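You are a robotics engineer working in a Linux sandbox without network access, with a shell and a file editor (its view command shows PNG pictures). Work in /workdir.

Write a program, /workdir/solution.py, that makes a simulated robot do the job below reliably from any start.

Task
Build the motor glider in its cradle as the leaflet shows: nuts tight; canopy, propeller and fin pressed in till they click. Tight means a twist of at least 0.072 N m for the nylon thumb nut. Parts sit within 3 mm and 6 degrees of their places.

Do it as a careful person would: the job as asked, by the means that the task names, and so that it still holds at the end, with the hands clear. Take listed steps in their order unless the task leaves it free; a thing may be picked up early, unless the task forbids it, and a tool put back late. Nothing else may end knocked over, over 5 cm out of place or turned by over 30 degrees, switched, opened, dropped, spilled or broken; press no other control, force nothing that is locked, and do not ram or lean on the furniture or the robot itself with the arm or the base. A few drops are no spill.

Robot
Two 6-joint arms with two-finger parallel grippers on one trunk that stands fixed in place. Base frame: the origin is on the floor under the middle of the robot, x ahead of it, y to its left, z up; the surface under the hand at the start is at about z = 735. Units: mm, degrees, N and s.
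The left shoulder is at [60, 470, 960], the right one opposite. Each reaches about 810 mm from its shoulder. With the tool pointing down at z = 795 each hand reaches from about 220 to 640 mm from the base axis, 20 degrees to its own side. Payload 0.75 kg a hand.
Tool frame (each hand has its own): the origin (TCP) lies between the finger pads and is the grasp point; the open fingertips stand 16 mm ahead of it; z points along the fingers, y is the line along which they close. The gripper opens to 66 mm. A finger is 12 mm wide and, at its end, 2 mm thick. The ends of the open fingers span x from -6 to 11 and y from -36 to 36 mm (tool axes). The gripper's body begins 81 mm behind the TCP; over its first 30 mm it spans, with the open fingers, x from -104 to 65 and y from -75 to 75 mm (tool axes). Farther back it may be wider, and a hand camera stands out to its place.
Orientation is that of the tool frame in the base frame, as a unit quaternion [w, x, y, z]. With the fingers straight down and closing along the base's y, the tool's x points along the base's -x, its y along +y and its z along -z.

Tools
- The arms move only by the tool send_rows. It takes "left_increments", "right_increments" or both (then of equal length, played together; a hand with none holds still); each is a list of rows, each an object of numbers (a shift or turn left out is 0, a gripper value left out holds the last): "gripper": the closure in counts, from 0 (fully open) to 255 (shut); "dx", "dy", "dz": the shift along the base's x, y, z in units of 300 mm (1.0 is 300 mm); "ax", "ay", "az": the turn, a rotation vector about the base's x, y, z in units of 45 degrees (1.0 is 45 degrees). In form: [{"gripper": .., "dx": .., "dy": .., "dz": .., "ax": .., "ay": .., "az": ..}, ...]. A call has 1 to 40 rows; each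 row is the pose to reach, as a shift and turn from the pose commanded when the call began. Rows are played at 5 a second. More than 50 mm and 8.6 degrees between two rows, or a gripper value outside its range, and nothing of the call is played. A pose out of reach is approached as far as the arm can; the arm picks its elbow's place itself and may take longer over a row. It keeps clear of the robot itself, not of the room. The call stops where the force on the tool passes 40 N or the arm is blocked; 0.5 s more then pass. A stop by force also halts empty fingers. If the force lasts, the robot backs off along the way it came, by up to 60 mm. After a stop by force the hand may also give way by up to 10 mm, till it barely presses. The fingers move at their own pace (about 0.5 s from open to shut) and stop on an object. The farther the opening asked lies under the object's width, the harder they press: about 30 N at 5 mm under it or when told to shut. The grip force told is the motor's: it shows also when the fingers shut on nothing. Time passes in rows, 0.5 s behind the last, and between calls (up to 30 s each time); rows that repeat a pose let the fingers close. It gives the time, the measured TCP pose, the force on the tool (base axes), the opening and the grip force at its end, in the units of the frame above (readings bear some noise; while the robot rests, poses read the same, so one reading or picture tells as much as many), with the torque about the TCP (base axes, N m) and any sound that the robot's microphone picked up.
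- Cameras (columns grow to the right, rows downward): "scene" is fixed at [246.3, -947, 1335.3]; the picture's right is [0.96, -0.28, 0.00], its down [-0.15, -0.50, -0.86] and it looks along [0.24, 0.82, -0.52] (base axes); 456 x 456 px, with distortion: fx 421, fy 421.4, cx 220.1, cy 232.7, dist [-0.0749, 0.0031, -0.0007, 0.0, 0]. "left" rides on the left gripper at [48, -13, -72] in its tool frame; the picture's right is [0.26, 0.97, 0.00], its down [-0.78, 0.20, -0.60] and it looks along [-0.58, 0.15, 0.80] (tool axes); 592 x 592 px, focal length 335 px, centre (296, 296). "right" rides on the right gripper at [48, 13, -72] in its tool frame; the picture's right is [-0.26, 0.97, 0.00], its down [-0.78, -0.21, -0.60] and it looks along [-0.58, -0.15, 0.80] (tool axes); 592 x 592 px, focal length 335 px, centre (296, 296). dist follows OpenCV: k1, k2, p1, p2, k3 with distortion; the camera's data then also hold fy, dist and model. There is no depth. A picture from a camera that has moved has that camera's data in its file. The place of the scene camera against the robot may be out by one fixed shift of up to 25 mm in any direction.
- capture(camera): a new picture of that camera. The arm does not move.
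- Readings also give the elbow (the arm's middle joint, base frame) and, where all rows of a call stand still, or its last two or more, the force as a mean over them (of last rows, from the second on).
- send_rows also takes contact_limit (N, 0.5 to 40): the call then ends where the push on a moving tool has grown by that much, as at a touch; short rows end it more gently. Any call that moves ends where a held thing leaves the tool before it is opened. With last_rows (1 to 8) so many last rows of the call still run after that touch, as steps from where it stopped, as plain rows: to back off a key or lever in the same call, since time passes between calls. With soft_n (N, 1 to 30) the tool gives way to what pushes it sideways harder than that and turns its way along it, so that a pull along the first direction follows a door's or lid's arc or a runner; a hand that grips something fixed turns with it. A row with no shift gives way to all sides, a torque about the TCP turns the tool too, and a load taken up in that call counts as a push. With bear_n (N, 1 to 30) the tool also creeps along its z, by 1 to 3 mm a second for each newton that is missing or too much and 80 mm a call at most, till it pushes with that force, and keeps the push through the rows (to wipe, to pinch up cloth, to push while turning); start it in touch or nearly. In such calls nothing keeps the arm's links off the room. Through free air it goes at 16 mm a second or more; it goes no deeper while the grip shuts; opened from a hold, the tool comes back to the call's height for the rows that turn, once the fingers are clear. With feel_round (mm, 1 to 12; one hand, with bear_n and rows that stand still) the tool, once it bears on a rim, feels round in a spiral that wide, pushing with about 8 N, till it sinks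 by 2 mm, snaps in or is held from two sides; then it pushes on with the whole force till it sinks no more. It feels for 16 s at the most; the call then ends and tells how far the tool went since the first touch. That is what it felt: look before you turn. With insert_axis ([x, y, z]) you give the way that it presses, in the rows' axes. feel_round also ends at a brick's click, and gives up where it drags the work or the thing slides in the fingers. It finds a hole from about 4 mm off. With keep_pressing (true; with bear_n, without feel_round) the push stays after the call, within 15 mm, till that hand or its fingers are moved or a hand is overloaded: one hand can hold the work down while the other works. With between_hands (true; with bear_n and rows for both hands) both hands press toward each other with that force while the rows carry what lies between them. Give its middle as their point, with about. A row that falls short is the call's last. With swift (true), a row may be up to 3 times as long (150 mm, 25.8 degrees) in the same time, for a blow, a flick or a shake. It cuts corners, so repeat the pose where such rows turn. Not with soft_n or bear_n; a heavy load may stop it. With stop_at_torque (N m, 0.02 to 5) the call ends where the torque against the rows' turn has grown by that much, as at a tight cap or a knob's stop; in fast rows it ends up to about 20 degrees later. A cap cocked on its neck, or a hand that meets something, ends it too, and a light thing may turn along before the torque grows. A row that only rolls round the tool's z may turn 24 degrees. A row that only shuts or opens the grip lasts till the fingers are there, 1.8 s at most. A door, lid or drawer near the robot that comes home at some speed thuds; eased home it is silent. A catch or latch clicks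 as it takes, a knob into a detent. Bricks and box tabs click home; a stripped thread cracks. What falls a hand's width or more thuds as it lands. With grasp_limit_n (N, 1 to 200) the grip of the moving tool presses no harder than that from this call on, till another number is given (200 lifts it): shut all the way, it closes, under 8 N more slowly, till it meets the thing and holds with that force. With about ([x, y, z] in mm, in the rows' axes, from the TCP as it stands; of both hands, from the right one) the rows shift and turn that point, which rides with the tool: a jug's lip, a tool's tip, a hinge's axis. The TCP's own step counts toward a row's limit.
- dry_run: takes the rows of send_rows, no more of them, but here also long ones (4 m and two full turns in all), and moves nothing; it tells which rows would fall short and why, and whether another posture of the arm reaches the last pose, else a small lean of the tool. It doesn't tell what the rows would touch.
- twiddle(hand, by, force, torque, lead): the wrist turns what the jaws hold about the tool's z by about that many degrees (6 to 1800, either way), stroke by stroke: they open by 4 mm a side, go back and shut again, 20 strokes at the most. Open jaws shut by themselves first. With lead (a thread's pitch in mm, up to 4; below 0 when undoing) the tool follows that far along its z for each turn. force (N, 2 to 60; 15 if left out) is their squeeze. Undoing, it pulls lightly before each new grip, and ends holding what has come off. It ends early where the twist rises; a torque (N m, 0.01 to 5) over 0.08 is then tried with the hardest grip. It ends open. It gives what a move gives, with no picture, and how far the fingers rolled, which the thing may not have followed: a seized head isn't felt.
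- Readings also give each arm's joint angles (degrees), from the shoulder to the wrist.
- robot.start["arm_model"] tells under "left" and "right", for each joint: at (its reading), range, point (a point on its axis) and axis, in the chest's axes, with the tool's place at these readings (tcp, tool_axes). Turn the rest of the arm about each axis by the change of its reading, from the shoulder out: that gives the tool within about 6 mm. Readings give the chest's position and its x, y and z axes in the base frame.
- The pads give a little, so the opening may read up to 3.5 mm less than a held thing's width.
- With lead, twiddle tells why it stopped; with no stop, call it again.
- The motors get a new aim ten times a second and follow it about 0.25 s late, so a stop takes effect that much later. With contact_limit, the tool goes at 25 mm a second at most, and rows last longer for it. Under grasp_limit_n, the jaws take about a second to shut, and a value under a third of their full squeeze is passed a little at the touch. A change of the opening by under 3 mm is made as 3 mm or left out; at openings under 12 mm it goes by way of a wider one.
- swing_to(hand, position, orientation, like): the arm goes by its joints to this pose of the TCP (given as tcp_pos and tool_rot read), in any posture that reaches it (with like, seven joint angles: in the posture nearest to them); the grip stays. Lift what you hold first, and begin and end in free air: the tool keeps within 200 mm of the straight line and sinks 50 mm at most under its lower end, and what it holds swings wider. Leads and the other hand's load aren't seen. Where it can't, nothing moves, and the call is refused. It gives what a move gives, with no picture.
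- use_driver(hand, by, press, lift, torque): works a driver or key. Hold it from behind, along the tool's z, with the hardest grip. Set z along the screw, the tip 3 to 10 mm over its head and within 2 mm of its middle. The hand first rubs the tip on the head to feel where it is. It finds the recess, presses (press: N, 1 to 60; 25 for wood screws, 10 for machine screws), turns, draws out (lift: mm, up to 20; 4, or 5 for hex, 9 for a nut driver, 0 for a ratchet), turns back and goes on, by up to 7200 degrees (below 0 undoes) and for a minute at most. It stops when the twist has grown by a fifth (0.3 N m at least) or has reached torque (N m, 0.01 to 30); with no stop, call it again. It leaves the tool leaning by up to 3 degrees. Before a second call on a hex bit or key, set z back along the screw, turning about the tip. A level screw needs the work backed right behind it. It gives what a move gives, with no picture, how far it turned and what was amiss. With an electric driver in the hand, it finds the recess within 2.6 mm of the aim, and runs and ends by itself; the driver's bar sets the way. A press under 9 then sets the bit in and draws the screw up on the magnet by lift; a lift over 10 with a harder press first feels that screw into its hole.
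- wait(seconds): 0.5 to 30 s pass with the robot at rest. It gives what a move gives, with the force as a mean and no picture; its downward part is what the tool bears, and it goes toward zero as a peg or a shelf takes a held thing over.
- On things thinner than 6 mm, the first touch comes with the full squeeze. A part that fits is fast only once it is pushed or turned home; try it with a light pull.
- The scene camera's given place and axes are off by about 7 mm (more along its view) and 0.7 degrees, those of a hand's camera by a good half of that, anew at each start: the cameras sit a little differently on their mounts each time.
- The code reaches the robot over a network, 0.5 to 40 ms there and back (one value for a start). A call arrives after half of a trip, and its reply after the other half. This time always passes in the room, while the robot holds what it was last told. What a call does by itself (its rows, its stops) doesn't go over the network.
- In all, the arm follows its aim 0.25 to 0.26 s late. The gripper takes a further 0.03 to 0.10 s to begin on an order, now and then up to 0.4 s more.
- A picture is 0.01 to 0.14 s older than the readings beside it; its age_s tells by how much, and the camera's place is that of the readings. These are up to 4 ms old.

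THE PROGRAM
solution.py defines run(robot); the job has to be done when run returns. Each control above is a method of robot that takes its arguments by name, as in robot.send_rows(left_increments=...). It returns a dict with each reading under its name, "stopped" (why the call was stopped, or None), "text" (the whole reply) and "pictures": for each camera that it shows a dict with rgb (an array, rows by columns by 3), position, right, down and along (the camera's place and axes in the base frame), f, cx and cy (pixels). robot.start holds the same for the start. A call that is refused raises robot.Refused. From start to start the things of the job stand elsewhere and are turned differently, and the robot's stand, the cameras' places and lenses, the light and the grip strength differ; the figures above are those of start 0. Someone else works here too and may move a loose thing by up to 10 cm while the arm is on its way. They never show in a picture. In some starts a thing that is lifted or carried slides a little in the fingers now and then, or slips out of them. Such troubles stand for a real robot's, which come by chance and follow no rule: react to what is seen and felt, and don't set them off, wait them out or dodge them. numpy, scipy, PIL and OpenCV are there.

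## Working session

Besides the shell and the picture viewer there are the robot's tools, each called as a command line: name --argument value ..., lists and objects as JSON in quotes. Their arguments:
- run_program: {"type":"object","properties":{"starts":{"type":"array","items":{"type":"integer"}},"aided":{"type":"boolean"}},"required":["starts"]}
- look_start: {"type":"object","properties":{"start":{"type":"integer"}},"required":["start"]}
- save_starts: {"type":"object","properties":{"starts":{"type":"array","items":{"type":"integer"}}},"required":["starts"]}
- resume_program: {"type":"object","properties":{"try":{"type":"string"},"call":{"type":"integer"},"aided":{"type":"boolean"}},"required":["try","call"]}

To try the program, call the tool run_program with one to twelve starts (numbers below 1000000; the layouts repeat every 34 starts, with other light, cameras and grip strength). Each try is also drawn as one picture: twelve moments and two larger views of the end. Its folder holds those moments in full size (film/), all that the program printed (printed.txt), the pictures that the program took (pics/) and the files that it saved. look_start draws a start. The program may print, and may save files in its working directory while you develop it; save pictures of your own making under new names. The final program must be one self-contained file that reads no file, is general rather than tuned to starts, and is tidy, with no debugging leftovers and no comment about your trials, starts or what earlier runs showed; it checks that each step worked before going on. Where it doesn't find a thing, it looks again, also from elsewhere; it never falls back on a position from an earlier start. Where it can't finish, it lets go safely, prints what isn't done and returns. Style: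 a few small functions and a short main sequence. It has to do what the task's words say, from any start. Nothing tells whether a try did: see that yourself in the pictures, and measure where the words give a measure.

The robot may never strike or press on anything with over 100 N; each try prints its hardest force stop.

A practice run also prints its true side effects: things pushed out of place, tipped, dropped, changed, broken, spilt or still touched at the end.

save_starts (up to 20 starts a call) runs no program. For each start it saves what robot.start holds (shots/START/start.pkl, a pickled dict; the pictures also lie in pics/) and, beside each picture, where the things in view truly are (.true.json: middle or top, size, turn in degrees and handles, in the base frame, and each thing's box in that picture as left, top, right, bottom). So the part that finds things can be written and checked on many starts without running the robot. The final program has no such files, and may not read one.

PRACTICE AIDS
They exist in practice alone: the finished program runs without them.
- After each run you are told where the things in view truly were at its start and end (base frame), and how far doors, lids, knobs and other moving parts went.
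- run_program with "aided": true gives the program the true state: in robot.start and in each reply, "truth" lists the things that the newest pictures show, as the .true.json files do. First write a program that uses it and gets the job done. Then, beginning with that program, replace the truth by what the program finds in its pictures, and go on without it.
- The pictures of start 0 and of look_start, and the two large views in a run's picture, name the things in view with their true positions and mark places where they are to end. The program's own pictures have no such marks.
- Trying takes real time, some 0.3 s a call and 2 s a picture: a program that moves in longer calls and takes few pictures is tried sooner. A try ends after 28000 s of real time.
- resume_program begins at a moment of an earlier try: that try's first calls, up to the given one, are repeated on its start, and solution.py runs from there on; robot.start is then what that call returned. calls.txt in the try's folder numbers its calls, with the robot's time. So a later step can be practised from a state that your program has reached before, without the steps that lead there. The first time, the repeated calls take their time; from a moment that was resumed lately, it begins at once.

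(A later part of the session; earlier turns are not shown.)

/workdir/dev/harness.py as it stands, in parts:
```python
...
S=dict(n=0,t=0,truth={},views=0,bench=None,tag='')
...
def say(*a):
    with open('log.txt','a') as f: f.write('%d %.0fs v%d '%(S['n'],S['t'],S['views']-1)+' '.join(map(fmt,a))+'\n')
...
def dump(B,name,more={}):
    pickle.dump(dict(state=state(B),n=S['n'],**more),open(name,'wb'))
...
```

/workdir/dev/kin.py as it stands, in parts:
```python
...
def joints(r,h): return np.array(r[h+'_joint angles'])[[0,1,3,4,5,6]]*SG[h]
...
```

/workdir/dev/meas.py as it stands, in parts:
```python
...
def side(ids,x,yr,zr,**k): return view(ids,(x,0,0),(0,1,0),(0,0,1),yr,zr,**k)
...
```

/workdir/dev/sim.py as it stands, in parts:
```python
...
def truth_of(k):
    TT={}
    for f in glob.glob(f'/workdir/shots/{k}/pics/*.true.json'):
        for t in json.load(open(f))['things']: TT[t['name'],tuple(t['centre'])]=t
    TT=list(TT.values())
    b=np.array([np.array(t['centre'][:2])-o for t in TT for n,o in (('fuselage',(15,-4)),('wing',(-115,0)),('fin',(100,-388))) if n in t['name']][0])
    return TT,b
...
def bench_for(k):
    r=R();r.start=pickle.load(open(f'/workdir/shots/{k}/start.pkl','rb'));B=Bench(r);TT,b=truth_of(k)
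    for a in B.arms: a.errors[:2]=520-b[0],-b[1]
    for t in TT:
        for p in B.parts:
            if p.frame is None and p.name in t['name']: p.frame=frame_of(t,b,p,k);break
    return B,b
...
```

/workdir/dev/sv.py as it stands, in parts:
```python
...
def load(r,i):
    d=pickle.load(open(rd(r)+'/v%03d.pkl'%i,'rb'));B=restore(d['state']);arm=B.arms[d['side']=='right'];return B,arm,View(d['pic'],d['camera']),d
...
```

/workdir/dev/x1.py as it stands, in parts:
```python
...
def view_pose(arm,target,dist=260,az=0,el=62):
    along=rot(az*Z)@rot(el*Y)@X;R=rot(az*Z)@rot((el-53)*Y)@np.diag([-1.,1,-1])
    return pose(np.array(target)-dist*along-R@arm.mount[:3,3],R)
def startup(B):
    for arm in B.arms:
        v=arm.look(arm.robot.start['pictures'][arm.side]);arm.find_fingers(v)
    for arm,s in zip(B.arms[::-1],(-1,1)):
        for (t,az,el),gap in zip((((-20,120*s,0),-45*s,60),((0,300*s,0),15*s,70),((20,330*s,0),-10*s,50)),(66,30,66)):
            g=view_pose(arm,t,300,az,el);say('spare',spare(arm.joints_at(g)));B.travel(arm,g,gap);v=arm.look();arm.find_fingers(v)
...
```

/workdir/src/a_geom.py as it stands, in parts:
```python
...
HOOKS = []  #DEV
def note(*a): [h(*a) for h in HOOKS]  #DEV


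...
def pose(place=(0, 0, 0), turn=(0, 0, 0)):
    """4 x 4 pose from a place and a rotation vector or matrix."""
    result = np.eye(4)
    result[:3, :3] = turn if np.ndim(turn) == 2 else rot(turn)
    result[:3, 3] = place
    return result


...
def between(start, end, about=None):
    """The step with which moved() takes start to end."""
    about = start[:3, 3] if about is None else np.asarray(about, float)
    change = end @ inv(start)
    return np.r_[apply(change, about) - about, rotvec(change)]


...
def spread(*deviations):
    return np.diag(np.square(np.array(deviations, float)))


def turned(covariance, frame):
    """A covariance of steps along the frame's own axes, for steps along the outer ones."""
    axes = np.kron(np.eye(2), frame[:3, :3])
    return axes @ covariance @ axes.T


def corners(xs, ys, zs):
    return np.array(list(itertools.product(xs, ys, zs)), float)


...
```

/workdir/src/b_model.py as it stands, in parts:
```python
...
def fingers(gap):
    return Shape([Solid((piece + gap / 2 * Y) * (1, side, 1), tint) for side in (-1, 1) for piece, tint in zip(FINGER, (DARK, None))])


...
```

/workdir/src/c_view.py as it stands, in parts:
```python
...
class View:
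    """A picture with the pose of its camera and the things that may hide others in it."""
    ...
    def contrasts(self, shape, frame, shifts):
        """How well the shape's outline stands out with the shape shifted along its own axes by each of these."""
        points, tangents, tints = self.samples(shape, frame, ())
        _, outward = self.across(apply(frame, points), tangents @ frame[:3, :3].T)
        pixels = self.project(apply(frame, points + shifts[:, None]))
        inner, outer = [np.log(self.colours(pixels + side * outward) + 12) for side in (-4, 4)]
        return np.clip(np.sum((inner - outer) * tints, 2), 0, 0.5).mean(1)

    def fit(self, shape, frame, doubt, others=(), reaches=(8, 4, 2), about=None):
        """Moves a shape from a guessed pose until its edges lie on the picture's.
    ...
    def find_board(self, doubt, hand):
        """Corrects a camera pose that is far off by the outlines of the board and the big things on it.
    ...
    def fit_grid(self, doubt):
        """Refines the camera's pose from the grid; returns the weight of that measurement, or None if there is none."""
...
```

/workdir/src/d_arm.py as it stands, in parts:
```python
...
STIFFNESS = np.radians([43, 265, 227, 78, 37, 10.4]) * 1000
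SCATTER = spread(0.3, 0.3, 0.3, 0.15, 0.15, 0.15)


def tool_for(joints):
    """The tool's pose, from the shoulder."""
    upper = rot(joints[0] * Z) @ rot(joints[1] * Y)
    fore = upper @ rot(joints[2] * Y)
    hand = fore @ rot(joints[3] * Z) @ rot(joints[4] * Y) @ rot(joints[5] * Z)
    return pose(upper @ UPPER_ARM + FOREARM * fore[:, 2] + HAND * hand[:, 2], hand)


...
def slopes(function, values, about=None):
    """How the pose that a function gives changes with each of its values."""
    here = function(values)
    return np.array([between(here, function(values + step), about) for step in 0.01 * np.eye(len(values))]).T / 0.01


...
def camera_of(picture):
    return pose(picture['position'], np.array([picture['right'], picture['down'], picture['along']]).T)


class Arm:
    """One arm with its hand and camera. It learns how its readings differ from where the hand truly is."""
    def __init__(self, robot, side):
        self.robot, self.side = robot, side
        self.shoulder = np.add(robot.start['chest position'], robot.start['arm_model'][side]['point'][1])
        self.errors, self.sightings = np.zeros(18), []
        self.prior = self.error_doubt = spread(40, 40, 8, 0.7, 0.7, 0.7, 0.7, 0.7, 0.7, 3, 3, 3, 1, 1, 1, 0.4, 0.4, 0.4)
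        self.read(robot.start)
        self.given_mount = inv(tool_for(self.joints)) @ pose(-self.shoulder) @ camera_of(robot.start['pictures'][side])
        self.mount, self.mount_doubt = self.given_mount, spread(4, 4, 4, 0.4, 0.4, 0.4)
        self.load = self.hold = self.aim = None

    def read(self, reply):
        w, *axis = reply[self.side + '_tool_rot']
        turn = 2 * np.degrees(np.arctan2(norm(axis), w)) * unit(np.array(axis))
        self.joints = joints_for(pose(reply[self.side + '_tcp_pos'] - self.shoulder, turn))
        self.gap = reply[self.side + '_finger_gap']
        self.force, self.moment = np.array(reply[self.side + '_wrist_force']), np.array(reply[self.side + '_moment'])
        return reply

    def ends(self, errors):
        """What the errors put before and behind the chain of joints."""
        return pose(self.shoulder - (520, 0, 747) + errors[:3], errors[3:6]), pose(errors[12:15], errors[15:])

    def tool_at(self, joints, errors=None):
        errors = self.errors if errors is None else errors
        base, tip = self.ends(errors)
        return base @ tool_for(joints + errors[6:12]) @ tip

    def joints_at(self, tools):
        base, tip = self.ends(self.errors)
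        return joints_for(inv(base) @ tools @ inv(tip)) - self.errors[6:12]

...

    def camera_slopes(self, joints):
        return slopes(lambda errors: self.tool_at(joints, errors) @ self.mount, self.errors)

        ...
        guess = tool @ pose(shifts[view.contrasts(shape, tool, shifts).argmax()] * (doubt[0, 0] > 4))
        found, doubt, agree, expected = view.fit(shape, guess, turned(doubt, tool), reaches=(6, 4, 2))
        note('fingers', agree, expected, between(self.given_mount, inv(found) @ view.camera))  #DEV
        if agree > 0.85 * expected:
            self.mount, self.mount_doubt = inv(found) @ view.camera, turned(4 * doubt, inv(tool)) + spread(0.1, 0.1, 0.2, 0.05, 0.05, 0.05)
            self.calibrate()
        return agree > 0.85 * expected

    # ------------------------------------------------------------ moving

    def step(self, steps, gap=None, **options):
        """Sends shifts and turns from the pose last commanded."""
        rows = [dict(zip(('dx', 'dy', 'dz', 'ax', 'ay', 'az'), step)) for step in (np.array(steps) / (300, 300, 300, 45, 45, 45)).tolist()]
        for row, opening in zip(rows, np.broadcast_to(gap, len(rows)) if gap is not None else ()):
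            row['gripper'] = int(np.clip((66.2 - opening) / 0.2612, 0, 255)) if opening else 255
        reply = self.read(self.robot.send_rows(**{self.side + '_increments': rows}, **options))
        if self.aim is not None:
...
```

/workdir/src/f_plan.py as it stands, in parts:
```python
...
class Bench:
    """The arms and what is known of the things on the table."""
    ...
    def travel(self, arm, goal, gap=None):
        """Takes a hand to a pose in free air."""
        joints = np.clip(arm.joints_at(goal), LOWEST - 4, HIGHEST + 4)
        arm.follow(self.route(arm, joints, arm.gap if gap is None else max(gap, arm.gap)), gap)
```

```bash
cd /workdir; cat dev/harness.py dev/x1.py dev/x4.py dev/x6.py dev/x7.py dev/lg dev/sv.py dev/sim.py
```

```text
import sys,os,pickle,time,re
sys.path[:0]=['/workdir/src','/workdir/dev']
import numpy as np
np.set_printoptions(precision=2,suppress=True,linewidth=200)
import a_geom,d_arm,f_plan
from a_geom import *
S=dict(n=0,t=0,truth={},views=0,bench=None,tag='')
def fmt(a): return '%.2f'%a if isinstance(a,(float,np.floating)) else re.sub(r'\s+',' ',str(a))
def say(*a):
    with open('log.txt','a') as f: f.write('%d %.0fs v%d '%(S['n'],S['t'],S['views']-1)+' '.join(map(fmt,a))+'\n')
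a_geom.HOOKS[:]=[say]
class Logged:
    def __init__(s,r): s.r=r;s.start=r.start;s.Refused=r.Refused;s.keep(r.start)
    def keep(s,r):
        for t in r.get('truth') or []: S['truth'][t['name']]=[u for u in r['truth'] if u['name']==t['name']]
    def __getattr__(s,name):
        def call(**k):
            r=getattr(s.r,name)(**k);S['n']+=1;S['t']=r.get('time',S['t']);s.keep(r)
            extra={a:b for a,b in r.items() if not a.startswith(('left','right','chest','time','text','stopped','pictures','truth','stops so','taken'))}
            if r.get('stopped') or extra: say('!!',r.get('stopped') or '',extra)
            if name!='capture':
                with open('calls.pkl','ab') as f: pickle.dump((S['n'],name,k,{a:b for a,b in r.items() if a not in('pictures','truth')}),f)
            return r
        return call
if not hasattr(d_arm.Arm,'look0'):
    d_arm.Arm.look0=d_arm.Arm.look
def look(self,picture=None):
    picture=picture or self.robot.capture(camera=self.side)['pictures'][self.side]
    n=len(self.sightings);e=self.errors;v=self.look0(picture);B=S['bench']
    if len(self.sightings)>n: say('look',self.side[0],'new',between(self.tool_at(self.joints,e)@self.mount,self.sightings[-1][1]),'res',between(v.camera,self.sightings[-1][1]))
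    else: say('look',self.side[0],'no grid')
    dump(B,'v%03d.pkl'%S['views'],dict(pic=picture,camera=v.camera,side=self.side,truth=dict(S['truth'])));S['views']+=1
    return v
d_arm.Arm.look=look
def state(B):
    return dict(fuselage=B.fuselage,parts=[{k:v for k,v in p.__dict__.items() if k in('frame','done','sure','seat')} for p in B.parts],
      arms=[{k:(B.parts.index(v) if k=='load' and v is not None else v) for k,v in a.__dict__.items() if k!='robot'} for a in B.arms],extra={k:v for k,v in B.__dict__.items() if k not in('arms','parts','fuselage')})
def dump(B,name,more={}):
    pickle.dump(dict(state=state(B),n=S['n'],**more),open(name,'wb'))
def restore(st,robot=None):
    B=f_plan.Bench.__new__(f_plan.Bench);B.parts=f_plan.kit();B.fuselage=st['fuselage'];B.arms=[];B.__dict__.update(st.get('extra',{}))
    for p,d in zip(B.parts,st['parts']): p.__dict__.update({k:v for k,v in d.items() if k!='seat' or 'seat2' in st.get('extra',{})})
    for d in st['arms']:
        a=d_arm.Arm.__new__(d_arm.Arm);a.aim=None;a.__dict__.update(d);a.robot=robot
        if a.load is not None: a.load=B.parts[a.load]
        B.arms.append(a)
    return B
def checkpoint(name): say('CHECKPOINT',name,S['n']);dump(S['bench'],'cp_%s.pkl'%name);print('cp',name,S['n'],end='; ')
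def begin(robot,resume=None,n=None):
    R=Logged(robot)
    if resume:
        d=pickle.load(open(resume,'rb'));B=restore(d['state'],R);S['n']=n or d['n']
        for a in B.arms:
            if a.side+'_tcp_pos' in robot.start: a.read(robot.start)
    else: B=f_plan.Bench(R)
    B.seat2=1;S['bench']=B;return R,B
def origin():
    for n,o in (('blue project board',(0,0)),('glider fuselage',(15,-4)),('glider wing',(-115,0)),('glider fin',(100,-388))):
        if n in S['truth']: return np.round((np.array(S['truth'][n][0]['centre'][:2])-o-(5,0))/10)*10+(5,0)
def from_truth(B,only=None):
    b=origin()
    for name in('battery','receiver','servo','canopy','nut'):
        P=[p for p in B.parts if p.name==name and not p.done and (only is None or p is only)];T=[t for n,l in S['truth'].items() if name in n for t in l if t['centre'][2]<790]
        for p,t in zip(P,T): p.frame=pose((t['centre'][0]-b[0],t['centre'][1]-b[1],t['foot_top_z'][0]-747),(0,0,t['yaw']+90))
def truth(name):
    b=origin();return [(np.array(t['centre'])-np.r_[b,747],t['yaw']+90,t['tilt'],np.array(t['foot_top_z'])-747) for n,l in S['truth'].items() if name in n for t in l]
def start_no(): return int(os.getcwd().split('start')[-1])
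from harness import *
from h_job import *
def view_pose(arm,target,dist=260,az=0,el=62):
    along=rot(az*Z)@rot(el*Y)@X;R=rot(az*Z)@rot((el-53)*Y)@np.diag([-1.,1,-1])
    return pose(np.array(target)-dist*along-R@arm.mount[:3,3],R)
def startup(B):
    for arm in B.arms:
        v=arm.look(arm.robot.start['pictures'][arm.side]);arm.find_fingers(v)
    for arm,s in zip(B.arms[::-1],(-1,1)):
        for (t,az,el),gap in zip((((-20,120*s,0),-45*s,60),((0,300*s,0),15*s,70),((20,330*s,0),-10*s,50)),(66,30,66)):
            g=view_pose(arm,t,300,az,el);say('spare',spare(arm.joints_at(g)));B.travel(arm,g,gap);v=arm.look();arm.find_fingers(v)
def run(robot):
    R,B=begin(robot);startup(B);checkpoint('seen')
    from_truth(B)
    for part in B.parts[:4]:
        if part.name=='servo':
            park(B,B.arms[0]) if part is B.parts[2] else 0
            arm=B.arms[1];B.travel(arm,view_pose(arm,(-50,-330,0),300,0,70),66);arm.look();from_truth(B,part)
        arm,grip,a,b,last=B.plan(part);say('plan',part.name,arm.side,grip,last)
        pick(B,arm,part,grip,a)
        mouth,goal=seat(B,arm,part,b);checkpoint('over%d'%B.parts.index(part))
        arm.settle(goal(2.5),mouth(2.5)[:3,3],.3)
        for h in (-1,-4,-7,-10,-12,-14):
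            arm.glide(goal(h),step=2);say('push',h,between(mouth(h),arm.tool@arm.hold),arm.force)
            if arm.force[2]>10: break
        v=arm.look();measure_load(B,arm,v,spread(1.5,.3,1.5,.5,4,.5));measure_fuselage(B,arm,v,mouth(0)[:3,3]);say('seated',between(B.fuselage@inv(FUSELAGE_HOME)@b,arm.tool@arm.hold))
        part.frame=arm.tool@arm.hold;arm.grip(part.widths[grip]+7);arm.load=None;part.done=True
        arm.glide(pose(20*Z)@arm.tool@pose(-25*Z));v=arm.look();measure(B,arm,v,part);say('truth',truth(part.name))
from harness import *
from h_job import *
from x1 import startup,view_pose
def off(B,arm): p=arm.load;return between(seat_at(B,p,0),arm.tool@arm.hold)
def insert(B,arm,part,forces):
    mouth=seat_at(B,part,part.depth)[:3,3];inn=min(4,part.depth)
    for k in range(6):
        if k: arm.close_in(holding(B,arm,part.depth+6),5,part.way)
        arm.close_in(holding(B,arm,part.depth-inn),inn+5,part.way);m=off(B,arm);say('peck',m,arm.force)
        if m[:3]@part.way<part.depth-inn+2: break
    for F in forces:
        r=arm.push(holding(B,arm,0),-F*part.way,mouth);say('push',F,off(B,arm),arm.force,r['text'][-0:0])
    arm.relax();v=arm.look();measure_load(B,arm,v,spread(1,.3,1,.5,2,.5));measure_fuselage(B,arm,v,mouth);say('seated',off(B,arm))
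def release(B,arm,part,width):
    part.frame=arm.tool@arm.hold;arm.grip(min(width+9,66));arm.load=None;part.done=True
    arm.glide(pose(35*Z)@arm.tool);v=arm.look();measure(B,arm,v,part);say('ended',between(seat_at(B,part,0),part.frame),'truth',truth(part.name))
def fetch(B,part):
    if part.frame is None or part.name in('canopy','nut','servo'):
        T=truth(part.name);from_truth(B,part)
    while True:
        arm,grip,a,b,last=B.plan(part);say('plan',part.name,arm.side,grip,last,'lean',angle((b@part.grips[grip])[:3,2],-Z),arm.joints_at(b@part.grips[grip]))
        other=B.arms[arm is B.arms[0]]
        if abs(other.tool[1,3])<400 or other.tool[2,3]<150: park(B,other)
        pick(B,arm,part,grip,a);hover(B,arm,part,b);checkpoint('over%d'%B.parts.index(part));return arm,grip
def run(robot):
    R,B=begin(robot,'/workdir/runs/009_start0/cp_seen.pkl');from_truth(B)
    for part in B.parts[:4]:
        arm,grip=fetch(B,part);insert(B,arm,part,(2,5));release(B,arm,part,part.widths[grip])
    fetch(B,B.parts[4])
from x4 import *
def pecks(B,arm,part,n=12,inn=7,look=3):
    D=part.depth;m=np.zeros(3);W=part.way
    for k in range(n):
        arm.close_in(pose(m)@holding(B,arm,D-inn),12-m@W,W);o=off(B,arm);block=o[:3]@W-D+inn;say('peck',o[:3]-D*W,o[3:],arm.force)
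        m=.4*(o[:3]-o[:3]@W*W)+block*W
        if block<1.5 or k%look==look-1:
            v=arm.look();measure_load(B,arm,v,spread(.5,.3,.5,.3,2,.3));measure_fuselage(B,arm,v,seat_at(B,part,D)[:3,3],2);say('now',off(B,arm))
        if block<1.5: return True
def press(B,arm,part,forces):
    for F in forces:
        r=arm.push(holding(B,arm,0),-F*part.way,seat_at(B,part,0)[:3,3]);say('push',F,off(B,arm),arm.force)
        if r.get('heard'): break
    arm.relax();v=arm.look();measure_load(B,arm,v,spread(1,.3,1,.5,2,.5));measure_fuselage(B,arm,v,seat_at(B,part,0)[:3,3]);say('seated',off(B,arm))
def run(robot):
    k=start_no();R,B=begin(robot);startup(B);checkpoint('seen');from_truth(B)
    for i in {7:(0,1,4),11:(6,7),12:(8,)}[k]:
        part=B.parts[i];arm,grip=fetch(B,part)
        if not pecks(B,arm,part): return
        press(B,arm,part,range(2,32,2) if part.clicks else (1,))
        release(B,arm,part,part.widths[grip]);checkpoint('done%d'%i)
from x6 import *
def run(robot):
    R,B=begin(robot,'/workdir/runs/026_start12/cp_seen.pkl');from_truth(B);arm=B.arms[0];p=B.parts[8];park(B,B.arms[1])
    def see(w=0.):
        v=arm.look();f,_,a,e=v.fit(p.shape,p.frame,spread(2+w,2+w,w+.1,w/3+.1,w+.1,1),screens(B,arm,p),(16,8,4,2),apply(p.frame,(0,38,7)));say('fit',a,e,between(WING_HOME,f,apply(WING_HOME,(0,38,7))));p.frame=f;return v
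    for lean,deep in ((-40,3.5),(-40,2.)):
        G=[g for g,_,_ in pinches((0,0,0),X,32,[lean]) if g[2,0]>0][0];G=pose(np.array([0,40,9])+deep*G[:3,2])@G;say('G',G[:3,2],arm.joints_at(p.frame@G))
        B.travel(arm,pose(40*Z)@p.frame@G,42);see();rehearse(arm,pose(12*Z)@p.frame@G,10);see()
        for k in range(4):
            arm.close_in(p.frame@G,10);m=between(p.frame@G,arm.tool);say('at',m,m[:3]@(p.frame@G)[:3,2],arm.force)
            if norm(m[:3])<1.3: break
        arm.grip(0);say('gap',arm.gap);see(1);hold=inv(arm.tool)@p.frame
        for h in (25,40):
            arm.glide(pose(h*Z)@arm.tool);p.frame=arm.tool@hold;see(3);say('in hand',between(hold,inv(arm.tool)@p.frame,PINCH),arm.gap,truth('wing'))
        if deep==3.5:
            T=arm.tool;arm.glide(moved(T,np.r_[0,0,40,0,0,15]));arm.glide(T);p.frame=arm.tool@hold;see(3);say('in hand',between(hold,inv(arm.tool)@p.frame,PINCH),arm.gap,truth('wing'))
        hold=inv(arm.tool)@p.frame;arm.glide(WING_HOME@inv(hold));arm.grip(42);p.frame=WING_HOME;arm.glide(pose(30*Z)@arm.tool)
#!/bin/bash
# usage: lg RUNPREFIX_start [from-line] ; prints the log without look lines
d=$(ls -d /workdir/runs/$1* | tail -1); grep -v ' look . new' $d/log.txt | grep -v -E ' (spare|mount|fingers) ' | cut -d' ' -f1,3- | sed 's/array//g; s/np.float64//g' | tail -n ${2:-200} | cut -c1-${W:-150}
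"""sv.py run v1 v2 ...: draws logged views with the model edges (state of the next view's dump if it exists)"""
from dv import *
from harness import restore
from h_job import *
def rd(r): return sorted(glob.glob(f'/workdir/runs/{r}*'))[0]
def load(r,i):
    d=pickle.load(open(rd(r)+'/v%03d.pkl'%i,'rb'));B=restore(d['state']);arm=B.arms[d['side']=='right'];return B,arm,View(d['pic'],d['camera']),d
if __name__=='__main__':
    ims=[];A=sys.argv[2:];size=int(A.pop(0)[1:]) if A[0][0]=='s' else 592
    for a in A:
        i,*f=a.split(':');B,arm,v,d=load(sys.argv[1],int(i));items=[(FUSELAGE,FUSELAGE_HOME if 'h' in f else B.fuselage),arm.hand]+[(p.shape,arm.tool@arm.hold if p is arm.load else p.frame) for p in B.parts if p.frame is not None]
        box=None
        for z in f:
            if z.isdigit(): w=int(z);c=v.project(apply(arm.tool,PINCH+(0,0,8)));x0,y0=np.clip(c-w/2,0,592-w).astype(int);box=(x0,y0,w,w)
        ims.append(lab(draw(v,[] if 'n' in f else items,box=box or (0,0,592,592),size=size,gam=.8),a))
    n=min(len(ims),max(1,1500//size));ims+=[0*ims[0]]*(-len(ims)%n)
    cv2.imwrite('/workdir/pics/m.png',np.vstack([np.hstack(ims[i:i+n]) for i in range(0,len(ims),n)]))
from dv import *
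from f_plan import *
class R: pass
def truth_of(k):
    TT={}
    for f in glob.glob(f'/workdir/shots/{k}/pics/*.true.json'):
        for t in json.load(open(f))['things']: TT[t['name'],tuple(t['centre'])]=t
    TT=list(TT.values())
    b=np.array([np.array(t['centre'][:2])-o for t in TT for n,o in (('fuselage',(15,-4)),('wing',(-115,0)),('fin',(100,-388))) if n in t['name']][0])
    return TT,b
def frame_of(t,b,part,k=0):
    rest=part.rests[0]
    if t['tilt']>60 and part.name!='propeller':
        rest=part.rests[3+k%2] if part.name=='receiver' and t['foot_top_z'][1]-t['foot_top_z'][0]>20 else part.rests[1+k%2]
    z=-12 if t['foot_top_z'][0]<740 and not 5<t['tilt']<60 else 0
    return pose((t['centre'][0]-b[0],t['centre'][1]-b[1],z),(0,0,t['yaw']+90))@rest
def bench_for(k):
    r=R();r.start=pickle.load(open(f'/workdir/shots/{k}/start.pkl','rb'));B=Bench(r);TT,b=truth_of(k)
    for a in B.arms: a.errors[:2]=520-b[0],-b[1]
    for t in TT:
        for p in B.parts:
            if p.frame is None and p.name in t['name']: p.frame=frame_of(t,b,p,k);break
    return B,b
def lean(T): return angle(T[:3,2],-Z)
if __name__=='__main__':
  for k in map(int,sys.argv[1:]) if sys.argv[1:] else range(34):
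    B,b=bench_for(k);out=[]
    for p in B.parts[:-3]+B.parts[-2:]+B.parts[-3:-2]:
        if p.frame is None: out.append(p.name[:3]+':?');continue
        s='';t=time.time()
        try:
            for i in range(4):
                arm,g,a,e,last=B.plan(p);s+='%s%s%d/%d'%(arm.side[0].upper(),'xyz'[np.abs(p.grips[g,:3,1]).argmax()],lean(a@p.grips[g]),lean(e@p.grips[g]));p.frame=e
                if last: break
        except Trouble: s+='FAIL';p.frame=B.fuselage@p.seat
        out.append(p.name[:3]+':'+s+('(%.0fs)'%(time.time()-t) if time.time()-t>2 else ''))
    print(k,b.astype(int),' '.join(out),flush=True)
```

View /workdir/start0/pics/000_scene.png

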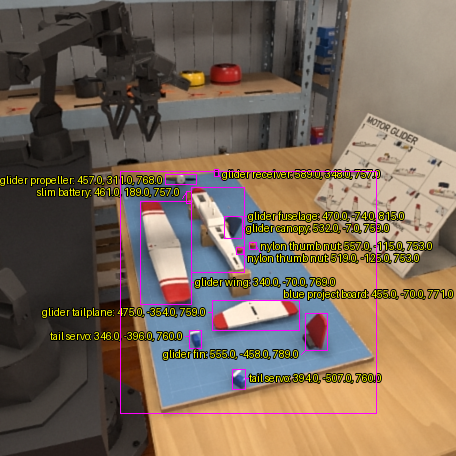

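```bash
cd /workdir; cp -r src src_bak1; python - <<'E'
import re
s=open('src/d_arm.py').read()
s=s.replace("SCATTER = spread(0.3, 0.3, 0.3, 0.15, 0.15, 0.15)\n","SCATTER = spread(0.8, 0.8, 0.8, 0.25, 0.25, 0.25)\n")
s=s.replace('''        self.errors, self.sightings = np.zeros(18), []
        self.prior = self.error_doubt = spread(40, 40, 8, 0.7, 0.7, 0.7, 0.7, 0.7, 0.7, 3, 3, 3, 1, 1, 1, 0.4, 0.4, 0.4)
        self.read(robot.start)
        self.given_mount = inv(tool_for(self.joints)) @ pose(-self.shoulder) @ camera_of(robot.start['pictures'][side])
        self.mount, self.mount_doubt = self.given_mount, spread(4, 4, 4, 0.4, 0.4, 0.4)
''','''        self.errors = np.zeros(24)
        self.error_doubt = spread(40, 40, 8, 0.7, 0.7, 0.7, 0.7, 0.7, 0.7, 3, 3, 3, 1, 1, 1, 0.4, 0.4, 0.4, *np.sqrt(np.diag(SCATTER)))
        self.read(robot.start)
        self.mount = inv(tool_for(self.joints)) @ pose(-self.shoulder) @ camera_of(robot.start['pictures'][side])
        self.mount_doubt, self.looked_from = spread(4, 4, 4, 0.4, 0.4, 0.4), self.joints
''')
s=s.replace('''        """What the errors put before and behind the chain of joints."""
        return pose(self.shoulder - (520, 0, 747) + errors[:3], errors[3:6]), pose(errors[12:15], errors[15:])
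''','''        """What the errors put before and behind the chain of joints; the last six hold only near the present posture."""
        tip = errors[12:18] + errors[18:]
        return pose(self.shoulder - (520, 0, 747) + errors[:3], errors[3:6]), pose(tip[:3], tip[3:])
''')
a=s.index("    def camera_slopes");b=s.index("    # ------------------------------------------------------------ moving")
s=s[:a]+'''    def camera_at(self, errors):
        return self.tool_at(self.joints, errors) @ self.mount

    def look(self, picture=None):
        """Takes a picture, and improves the arm's calibration by what it shows of the board."""
        picture = picture or self.robot.capture(camera=self.side)['pictures'][self.side]
        kept = np.r_[np.ones(18), np.full(6, 0.97 * np.exp(-norm(self.joints - self.looked_from) / 40))]
        self.errors, self.error_doubt, self.looked_from = kept * self.errors, np.outer(kept, kept) * self.error_doubt, self.joints
        self.error_doubt[18:, 18:] += (1 - kept[-1] ** 2) * SCATTER
        view, change = View(picture, self.camera_at(self.errors)), slopes(self.camera_at, self.errors)
        doubt = change @ self.error_doubt @ change.T + SCATTER
        if np.diag(doubt)[:3].max() > 7 ** 2 or np.diag(doubt)[3:].max() > 1.5 ** 2:
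            doubt = view.find_board(doubt, (fingers(self.gap - 6), self.tool))
        weight = None if doubt is None else view.fit_grid(doubt)
        self.located = weight is not None
        if self.located:
            self.calibrate(view.camera, inv(weight) + SCATTER / 100)
        view.camera = self.camera_at(self.errors)
        return view

    def calibrate(self, camera, doubt):
        """Fits the errors to a pose that the camera is measured to have."""
        before = self.errors
        for _ in range(3):
            change = slopes(self.camera_at, self.errors)
            gain = self.error_doubt @ change.T @ inv(change @ self.error_doubt @ change.T + doubt)
            self.errors = before + gain @ (between(self.camera_at(self.errors), camera) + change @ (self.errors - before))
        self.error_doubt = self.error_doubt - gain @ change @ self.error_doubt
        self.error_doubt = (self.error_doubt + self.error_doubt.T) / 2

    def find_fingers(self, view):
        """Measures where the camera sits on the hand; tells whether the fingers stood out well enough for that."""
        tool, shape, doubt = view.camera @ inv(self.mount), fingers(self.gap), self.mount_doubt
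        shifts = corners(*np.outer(np.sqrt(np.diag(doubt)[:3]), np.linspace(-1.5, 1.5, 9)))
        guess = tool @ pose(shifts[view.contrasts(shape, tool, shifts).argmax()] * (doubt[0, 0] > 4))
        found, doubt, agree, expected = view.fit(shape, guess, turned(doubt, tool), reaches=(6, 4, 2))
        note('fingers', agree, expected, between(self.mount, inv(found) @ view.camera))  #DEV
        if agree > 0.85 * expected:
            self.mount, self.mount_doubt = inv(found) @ view.camera, turned(4 * doubt, inv(tool)) + spread(0.1, 0.1, 0.2, 0.05, 0.05, 0.05)
        return agree > 0.85 * expected

'''+s[b:]
open('src/d_arm.py','w').write(s)
E
ls runs | tail -15; ls runs/028_start12 | head -30; cat runs/028_start12/log.txt | head -20
```

```text
021_start0
022_start11
022_start12
022_start2
022_start7
023_start11
024_start12
025_start6
026_start11
026_start12
026_start7
027_start12
028_start11
028_start12
028_start7
calls.pkl
calls.txt
cp_done8.pkl
cp_over8.pkl
cp_seen.pkl
film
film.png
log.txt
pics
printed.txt
solution.py
v000.pkl
v001.pkl
v002.pkl
v003.pkl
v004.pkl
v005.pkl
v006.pkl
v007.pkl
v008.pkl
v009.pkl
v010.pkl
v011.pkl
v012.pkl
v013.pkl
v014.pkl
v015.pkl
0 0s v-1 look l new [-39.85 11.82 -5.31 -0.23 -3.72 2. ] res [-0.39 0.15 -0.29 -0.02 -0.08 -0. ]
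0 0s v0 fingers 239 244 [-0.38 -0.98 0.09 0.15 -0.34 0.02]
0 0s v0 look r no grid
0 0s v1 fingers 242 244 [-4.65 0.29 -0.72 0.05 0.02 0.29]
0 0s v1 spare 37.88
2 5s v1 look r no grid
2 5s v2 fingers 240 244 [-4.66 0.35 -0.67 0.06 0.01 0.32]
2 5s v2 spare 30.44
4 8s v2 look r new [-34.02 17.67 1.19 1.47 0.73 2.01] res [-0.01 -0.01 -0. 0.01 -0. 0. ]
4 8s v3 fingers 216 226 [-4.65 0.4 -0.95 0.06 0.07 0.39]
4 8s v3 spare 46.58
6 11s v3 look r new [-0.37 -0.41 -0.79 -0.02 0.02 0.06] res [-0.04 -0.23 -0.11 0.01 -0. 0.02]
6 11s v4 fingers 240 244 [-4.67 0.36 -0.67 0.06 0.02 0.33]
6 11s v4 spare 26.98
8 13s v4 look l new [-1.34 -0.14 -0.34 0.03 -0.01 -0.12] res [-0.06 0.01 0.02 -0. 0.01 -0.04]
8 13s v5 fingers 240 244 [-0.31 -1. 0.17 0.12 -0.4 0.02]
8 13s v5 spare 19.86
10 16s v5 look l new [ 1.35 -1.07 0.94 0.21 0.02 -0.17] res [ 0.13 -0.15 0.12 0.06 0.04 -0.09]
10 16s v6 fingers 222 233 [-0.31 -0.92 -0.19 0.21 -0.33 0. ]
10 16s v6 spare 52.20
```

```bash
cd /workdir; python - <<'E'
s=open('src/d_arm.py').read()
a=s.index("    def find_fingers");b=s.index("    # ------------------------------------------------------------ moving")
s=s[:a]+'''    def find_fingers(self, picture):
        """Measures where the camera sits on the hand, if the fingers stand out well enough for that."""
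        view, shape, doubt = View(picture, self.mount), fingers(self.gap), self.mount_doubt
        shifts = corners(*np.outer(np.sqrt(np.diag(doubt)[:3]), np.linspace(-1.5, 1.5, 9)))
        guess = pose(shifts[view.contrasts(shape, pose(), shifts).argmax()] * (not self.ready))
        found, doubt, agree, expected = view.fit(shape, guess, doubt, reaches=(6, 4, 2))
        note('fingers', agree, expected, between(pose(), found))  #DEV
        if agree > 0.85 * expected:
            self.mount, self.mount_doubt, self.ready = inv(found) @ self.mount, 4 * doubt + spread(0.1, 0.1, 0.2, 0.05, 0.05, 0.05), True

'''+s[b:]
s=s.replace('''        picture = picture or self.robot.capture(camera=self.side)['pictures'][self.side]
        kept''','''        picture = picture or self.capture()
        kept''')
s=s.replace('''    def camera_at(self''','''    def capture(self):
        return self.robot.capture(camera=self.side)['pictures'][self.side]

    def camera_at(self''')
s=s.replace("        self.load = self.hold = self.aim = None\n","        self.ready = self.located = False\n        self.load = self.hold = self.aim = None\n")
s=s.replace("weight = None if doubt is None else view.fit_grid(doubt)","weight = view.fit_grid(doubt) if doubt is not None and self.ready else None")
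open('src/d_arm.py','w').write(s)

s=open('dev/harness.py').read()
a=s.index("def look(self");b=s.index("d_arm.Arm.look=look")
s=s[:a]+'''if not hasattr(d_arm.Arm,'calibrate0'): d_arm.Arm.calibrate0=d_arm.Arm.calibrate
def calibrate(self,camera,doubt):
    new=between(self.camera_at(self.errors),camera);self.calibrate0(camera,doubt);say('look',self.side[0],'new',new,'res',between(self.camera_at(self.errors),camera))
d_arm.Arm.calibrate=calibrate
def look(self,picture=None):
    picture=picture or self.capture();v=self.look0(picture);B=S['bench']
    if not self.located: say('look',self.side[0],'no grid')
    dump(B,'v%03d.pkl'%S['views'],dict(pic=picture,camera=v.camera,side=self.side,truth=dict(S['truth'])));S['views']+=1
    return v
'''+s[b:]
s=s.replace("        if a.load is not None: a.load=B.parts[a.load]\n","""        if a.load is not None: a.load=B.parts[a.load]
        if len(a.errors)==18:
            a.errors=np.r_[a.errors,np.zeros(6)];P=np.zeros((24,24));P[:18,:18]=a.error_doubt*4;P[18:,18:]=d_arm.SCATTER;a.error_doubt=P;a.looked_from=a.joints;a.ready=a.located=True
""")
open('dev/harness.py','w').write(s)
s=open('dev/x1.py').read()
a=s.index("def startup");b=s.index("def run")
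s=s[:a]+'''def startup(B):
    for arm in B.arms:
        p=arm.robot.start['pictures'][arm.side];arm.find_fingers(p);arm.look(p)
    for arm,s in zip(B.arms[::-1],(-1,1)):
        for (t,az,el),gap in zip((((-20,120*s,0),-45*s,60),((0,300*s,0),15*s,70),((20,330*s,0),-10*s,50)),(66,30,66)):
            g=view_pose(arm,t,300,az,el);B.travel(arm,g,gap if arm.ready else 66);p=arm.capture();arm.find_fingers(p);arm.look(p)
'''
open('dev/x1.py','w').write(s)
E
cat > dev/rp.py <<'E'
"""replays the looks of a run through the present Arm"""
from dv import *
from harness import *
from h_job import *
import harness
class R: pass
def calls(run):
    out={}
    with open(run+'/calls.pkl','rb') as f:
        while True:
            try: n,name,k,r=pickle.load(f);out[n]=(name,k,r)
            except EOFError: return out
run=sorted(glob.glob(f'/workdir/runs/{sys.argv[1]}*'))[0];k=int(run.split('start')[-1]);C=calls(run)
r=R();r.start=pickle.load(open(f'/workdir/shots/{k}/start.pkl','rb'));B=Bench(r)
os.chdir('/tmp');harness.say=lambda *a:None;a_geom.HOOKS[:]=[]
for i,f in enumerate(sorted(glob.glob(run+'/v*.pkl'))):
    d=pickle.load(open(f,'rb'));arm=B.arms[d['side']=='right'];prev=[n for n in C if n<=d['n']]
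    if prev: arm.read(C[max(prev)][2])
    if i<8: arm.find_fingers(d['pic'])
    got=[]
    def cal(c,dd): got.extend([between(arm.camera_at(arm.errors),c),c,dd]);arm.calibrate0(c,dd)
    arm.calibrate=cal;dq=norm(arm.joints-arm.looked_from);t=time.time();v=arm.look0(d['pic'])
    if got: print(i,d['side'][0],'dq%3.0f'%dq,'new',got[0].round(1),'res %.2f %.2f'%(norm(between(v.camera,got[1])[:3]),norm(between(v.camera,got[1])[3:])),'sd %.2f %.2f'%(np.sqrt(np.trace(got[2][:3,:3])),np.sqrt(np.trace(got[2][3:,3:]))),'%.1fs'%(time.time()-t))
    else: print(i,'none')
E
python dev/rp.py 026_start7; python dev/rp.py 028_start11
```

```text
0 l dq  0 new [10.  14.5 -1.6 -2.7 -2.   2.1] res 0.32 0.03 sd 3.66 0.44 0.3s
1 r dq  0 new [18.5 13.8  0.1 -0.2  1.6  4.2] res 0.06 0.01 sd 1.47 0.23 0.3s
2 r dq 64 new [-1.6 -1.  -0.   0.3  0.3  0.1] res 0.02 0.01 sd 0.51 0.10 0.0s
3 r dq 47 new [-0.6 -0.4  0.   0.1 -0.1  0.1] res 0.10 0.02 sd 0.86 0.16 0.0s
4 r dq 57 new [ 0.5 -0.  -0.3  0.  -0.1 -0. ] res 0.03 0.01 sd 1.02 0.23 0.0s
5 l dq 65 new [-0.5 -0.8 -0.6 -0.1  0.   0. ] res 0.01 0.00 sd 0.53 0.11 0.0s
6 l dq 48 new [-0.5  0.3  0.4  0.1 -0.2  0. ] res 0.06 0.01 sd 0.83 0.16 0.0s
7 l dq 60 new [ 0.4 -0.2 -0.1  0.1  0.  -0.1] res 0.10 0.02 sd 0.99 0.23 0.0s
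8 l dq174 new [-0.2  1.2  0.2 -0.3  0.2  0. ] res 0.08 0.03 sd 0.92 0.34 0.0s
9 l dq  6 new [-1.1  0.2  0.4 -0.1 -0.5 -0.1] res 0.29 0.14 sd 0.50 0.22 0.0s
10 l dq  2 new [ 0.1 -0.  -0.1 -0.   0.   0.1] res 0.03 0.02 sd 0.38 0.18 0.0s
11 l dq 18 new [ 1.1  0.1 -0.2  0.   0.3 -0.1] res 0.40 0.11 sd 0.72 0.19 0.0s
12 l dq  4 new [ 0.6  0.4  0.1 -0.2  0.1  0.1] res 0.25 0.07 sd 0.54 0.16 0.0s
13 l dq  5 new [-0.3 -0.1 -0.1  0.  -0.  -0.1] res 0.08 0.02 sd 0.49 0.16 0.0s
14 l dq  7 new [-0.1  0.4  0.5 -0.   0.  -0.1] res 0.10 0.02 sd 0.53 0.16 0.0s
15 l dq284 new [-0.5 -0.7  0.5  0.1 -0.3  0.1] res 0.10 0.03 sd 0.60 0.20 0.0s
16 l dq  6 new [-0.1 -0.1 -0.  -0.  -0.   0. ] res 0.05 0.03 sd 0.72 0.32 0.0s
17 l dq  2 new [-0.1  0.2  0.3 -0.  -0.  -0. ] res 0.05 0.01 sd 0.67 0.32 0.0s
18 l dq 79 new [-1.2  2.4 -0.1 -0.2 -0.1  0.1] res 0.16 0.04 sd 0.55 0.14 0.0s
19 l dq  4 new [ 0.5 -0.4  0.2 -0.   0.1 -0. ] res 0.16 0.03 sd 0.49 0.13 0.0s
20 l dq  5 new [-0.2 -0.6 -0.1  0.  -0.  -0. ] res 0.09 0.02 sd 0.40 0.11 0.0s
21 l dq 10 new [-0.9  1.3  0.1  0.  -0.1  0.1] res 0.17 0.03 sd 0.44 0.12 0.0s
22 l dq249 new [-0.2 -0.7 -0.2  0.1  0.1  0. ] res 0.03 0.01 sd 0.35 0.12 0.0s
23 l dq  8 new [-0.2  0.2 -0.1  0.  -0.1  0.1] res 0.03 0.01 sd 0.27 0.11 0.0s
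24 l dq  4 new [-0.4 -0.2  0.6  0.1 -0.   0. ] res 0.04 0.01 sd 0.22 0.10 0.0s
25 none
26 l dq 23 new [-0.2 -0.  -0.2  0.1 -0.1 -0. ] res 0.06 0.01 sd 0.53 0.14 0.0s
0 l dq  0 new [-38.   16.2  -5.4  -0.5  -2.5  -0.6] res 0.58 0.08 sd 4.58 0.57 0.3s
1 r dq  0 new [-39.2  22.8  -1.5   1.1  -0.9   3.1] res 0.37 0.05 sd 4.37 0.50 0.3s
2 r dq 79 new [-1.7 -3.2 -1.4 -0.  -0.1  0. ] res 0.01 0.00 sd 0.45 0.09 0.0s
3 r dq 48 new [-0.  -0.8  0.   0.1 -0.2  0.1] res 0.12 0.02 sd 0.85 0.16 0.0s
4 r dq 60 new [ 0.8 -0.3 -0.2  0.2  0.  -0.1] res 0.15 0.03 sd 0.94 0.21 0.0s
5 l dq 69 new [-0.8 -1.1  0.2  0.1 -0.1 -0.1] res 0.05 0.01 sd 0.97 0.19 0.0s
6 l dq 49 new [ 0.3  0.7  0.2 -0.1 -0.1  0.1] res 0.14 0.03 sd 1.19 0.23 0.0s
7 l dq 66 new [-0.3  0.7  0.4 -0.3 -0.1 -0.1] res 0.32 0.07 sd 1.35 0.31 0.0s
8 r dq 44 new [ 0.4  0.2  0.1 -0.   0.   0. ] res 0.01 0.00 sd 0.27 0.08 0.0s
9 r dq  5 new [ 0.   0.  -0.2  0.1  0.  -0. ] res 0.02 0.01 sd 0.24 0.09 0.0s
10 r dq  3 new [ 0.2  0.  -0.1 -0.2  0.1  0.1] res 0.07 0.04 sd 0.23 0.09 0.0s
11 r dq 51 new [-0.4 -0.3  0.1  0.1 -0.   0. ] res 0.06 0.02 sd 0.50 0.13 0.0s
12 r dq 21 new [ 0.2  0.1  0.  -0.1  0.   0. ] res 0.03 0.01 sd 0.37 0.11 0.0s
13 r dq  2 new [0.1 0.  0.  0.  0.1 0. ] res 0.03 0.02 sd 0.32 0.10 0.0s
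14 r dq  1 new [-0.1 -0.1 -0.4 -0.  -0.   0. ] res 0.06 0.01 sd 0.32 0.10 0.0s
15 r dq  6 new [ 0.3 -0.1  0.2  0.  -0.  -0.1] res 0.04 0.01 sd 0.35 0.10 0.0s
```

```bash
cd /workdir; cat > dev/t8.py <<'E'
from sim import *
for k in range(34):
    B,b=bench_for(k);TT,_=truth_of(k)
    print(k,b.astype(int),[(int(t['centre'][0]-b[0]),int(t['centre'][1]-b[1]),int(t['tilt'])) for t in TT if 'nut' in t['name']],end=' ')
    for y in STUDS:
        best=[]
        for arm in B.arms:
            p=np.array([15,y,100.]);sh=arm.ends(arm.errors)[0][:3,3];az=np.degrees(np.arctan2(*(p-sh)[1::-1]))
            for lean in range(0,50):
                T=pose(p,rot(az*Z)@rot(-lean*Y)@np.diag([-1.,1,-1]))@pose(-PINCH)
                if arm.joints_at(T)[2]>27: best.append(lean);break
        print(best,end='')
    print()
E
python dev/t8.py; grep -i -E "nut|stud" runs/028_start12/printed.txt | head; python - <<'E'
import json,glob
for f in glob.glob('/workdir/shots/12/pics/*scene*.true.json'):
    d=json.load(open(f));print([k for k in d]);print([t for t in d['things'] if 'nut' in t['name']][0])
E
```

```text
0 [455 -70] [(64, -55, 0), (102, -45, 0)] [14, 6][23, 0]
1 [505 -70] [] [23, 15][32, 7]
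2 [505 -70] [(48, 439, 0), (71, -339, 0)] [23, 15][32, 8]
3 [555 -20] [(81, 404, 0), (84, -54, 0)] [23, 35][32, 26]
4 [555 -20] [(209, 372, 0)] [23, 35][32, 26]
5 [555 -20] [(53, 195, 0), (70, -130, 0)] [23, 35][32, 26]
6 [455 -70] [(102, 371, 0)] [14, 6][23, 0]
7 [505 -20] [(157, 372, 0), (88, -49, 0)] [14, 25][22, 16]
8 [555  80] [(157, 358, 0), (71, -354, 0)] [7][14, 48]
9 [555 -20] [] [23, 35][32, 26]
10 [555 -20] [(95, -58, 0)] [23, 35][32, 26]
11 [555 -20] [(101, 305, 0), (170, -410, 0)] [23, 35][32, 26]
12 [555 -20] [(148, 418, 0)] [23, 35][32, 26]
13 [555 -20] [(160, 392, 0), (175, -461, 0)] [23, 35][32, 26]
14 [555 -20] [(88, 54, 0), (100, 124, 0)] [23, 35][32, 26]
15 [555 -20] [] [23, 35][32, 26]
16 [555 -20] [(109, 438, 0), (43, -206, 0)] [23, 35][32, 26]
17 [555 -20] [(160, 413, 0), (187, -443, 0)] [23, 35][32, 26]
18 [505 -70] [(126, 461, 90), (93, 183, 0)] [23, 15][32, 7]
19 [555 -20] [(68, 270, 0), (185, -400, 0)] [23, 35][32, 26]
20 [455 -70] [(77, 302, 0), (90, -468, 90)] [14, 6][23, 0]
21 [555 -20] [(58, 202, 0), (96, 123, 0)] [23, 35][32, 26]
22 [555  80] [(168, 185, 0), (112, 123, 0)] [7][14, 48]
23 [455 -70] [(70, 212, 0), (82, -134, 0)] [14, 6][23, 0]
24 [555 -20] [(75, -63, 0)] [23, 35][32, 26]
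25 [555  30] [(35, 283, 0), (60, -219, 0)] [15, 46][22, 36]
26 [555 -20] [(151, 363, 0)] [23, 35][32, 26]
27 [555  80] [(81, 70, 0), (74, -159, 0)] [7][14, 48]
28 [555 -20] [(76, -9, 0), (42, -470, 90)] [23, 35][32, 26]
29 [505 -70] [(147, 411, 0)] [23, 15][32, 7]
30 [505 -20] [(172, 411, 0)] [14, 25][22, 17]
31 [555 -20] [(69, 92, 0)] [23, 35][32, 26]
32 [555  80] [(107, -21, 0)] [7][14, 48]
33 [555 -20] [(93, 207, 0)] [23, 35][32, 26]
['time_s', 'things']
{'name': 'nylon thumb nut', 'centre': [703.0, 398.0, 753.0], 'size': [16.0, 16.0, 12.0], 'yaw': 34.0, 'tilt': 0, 'foot_top_z': [747.0, 759.0], 'box': [42, 352, 55, 364]}
```

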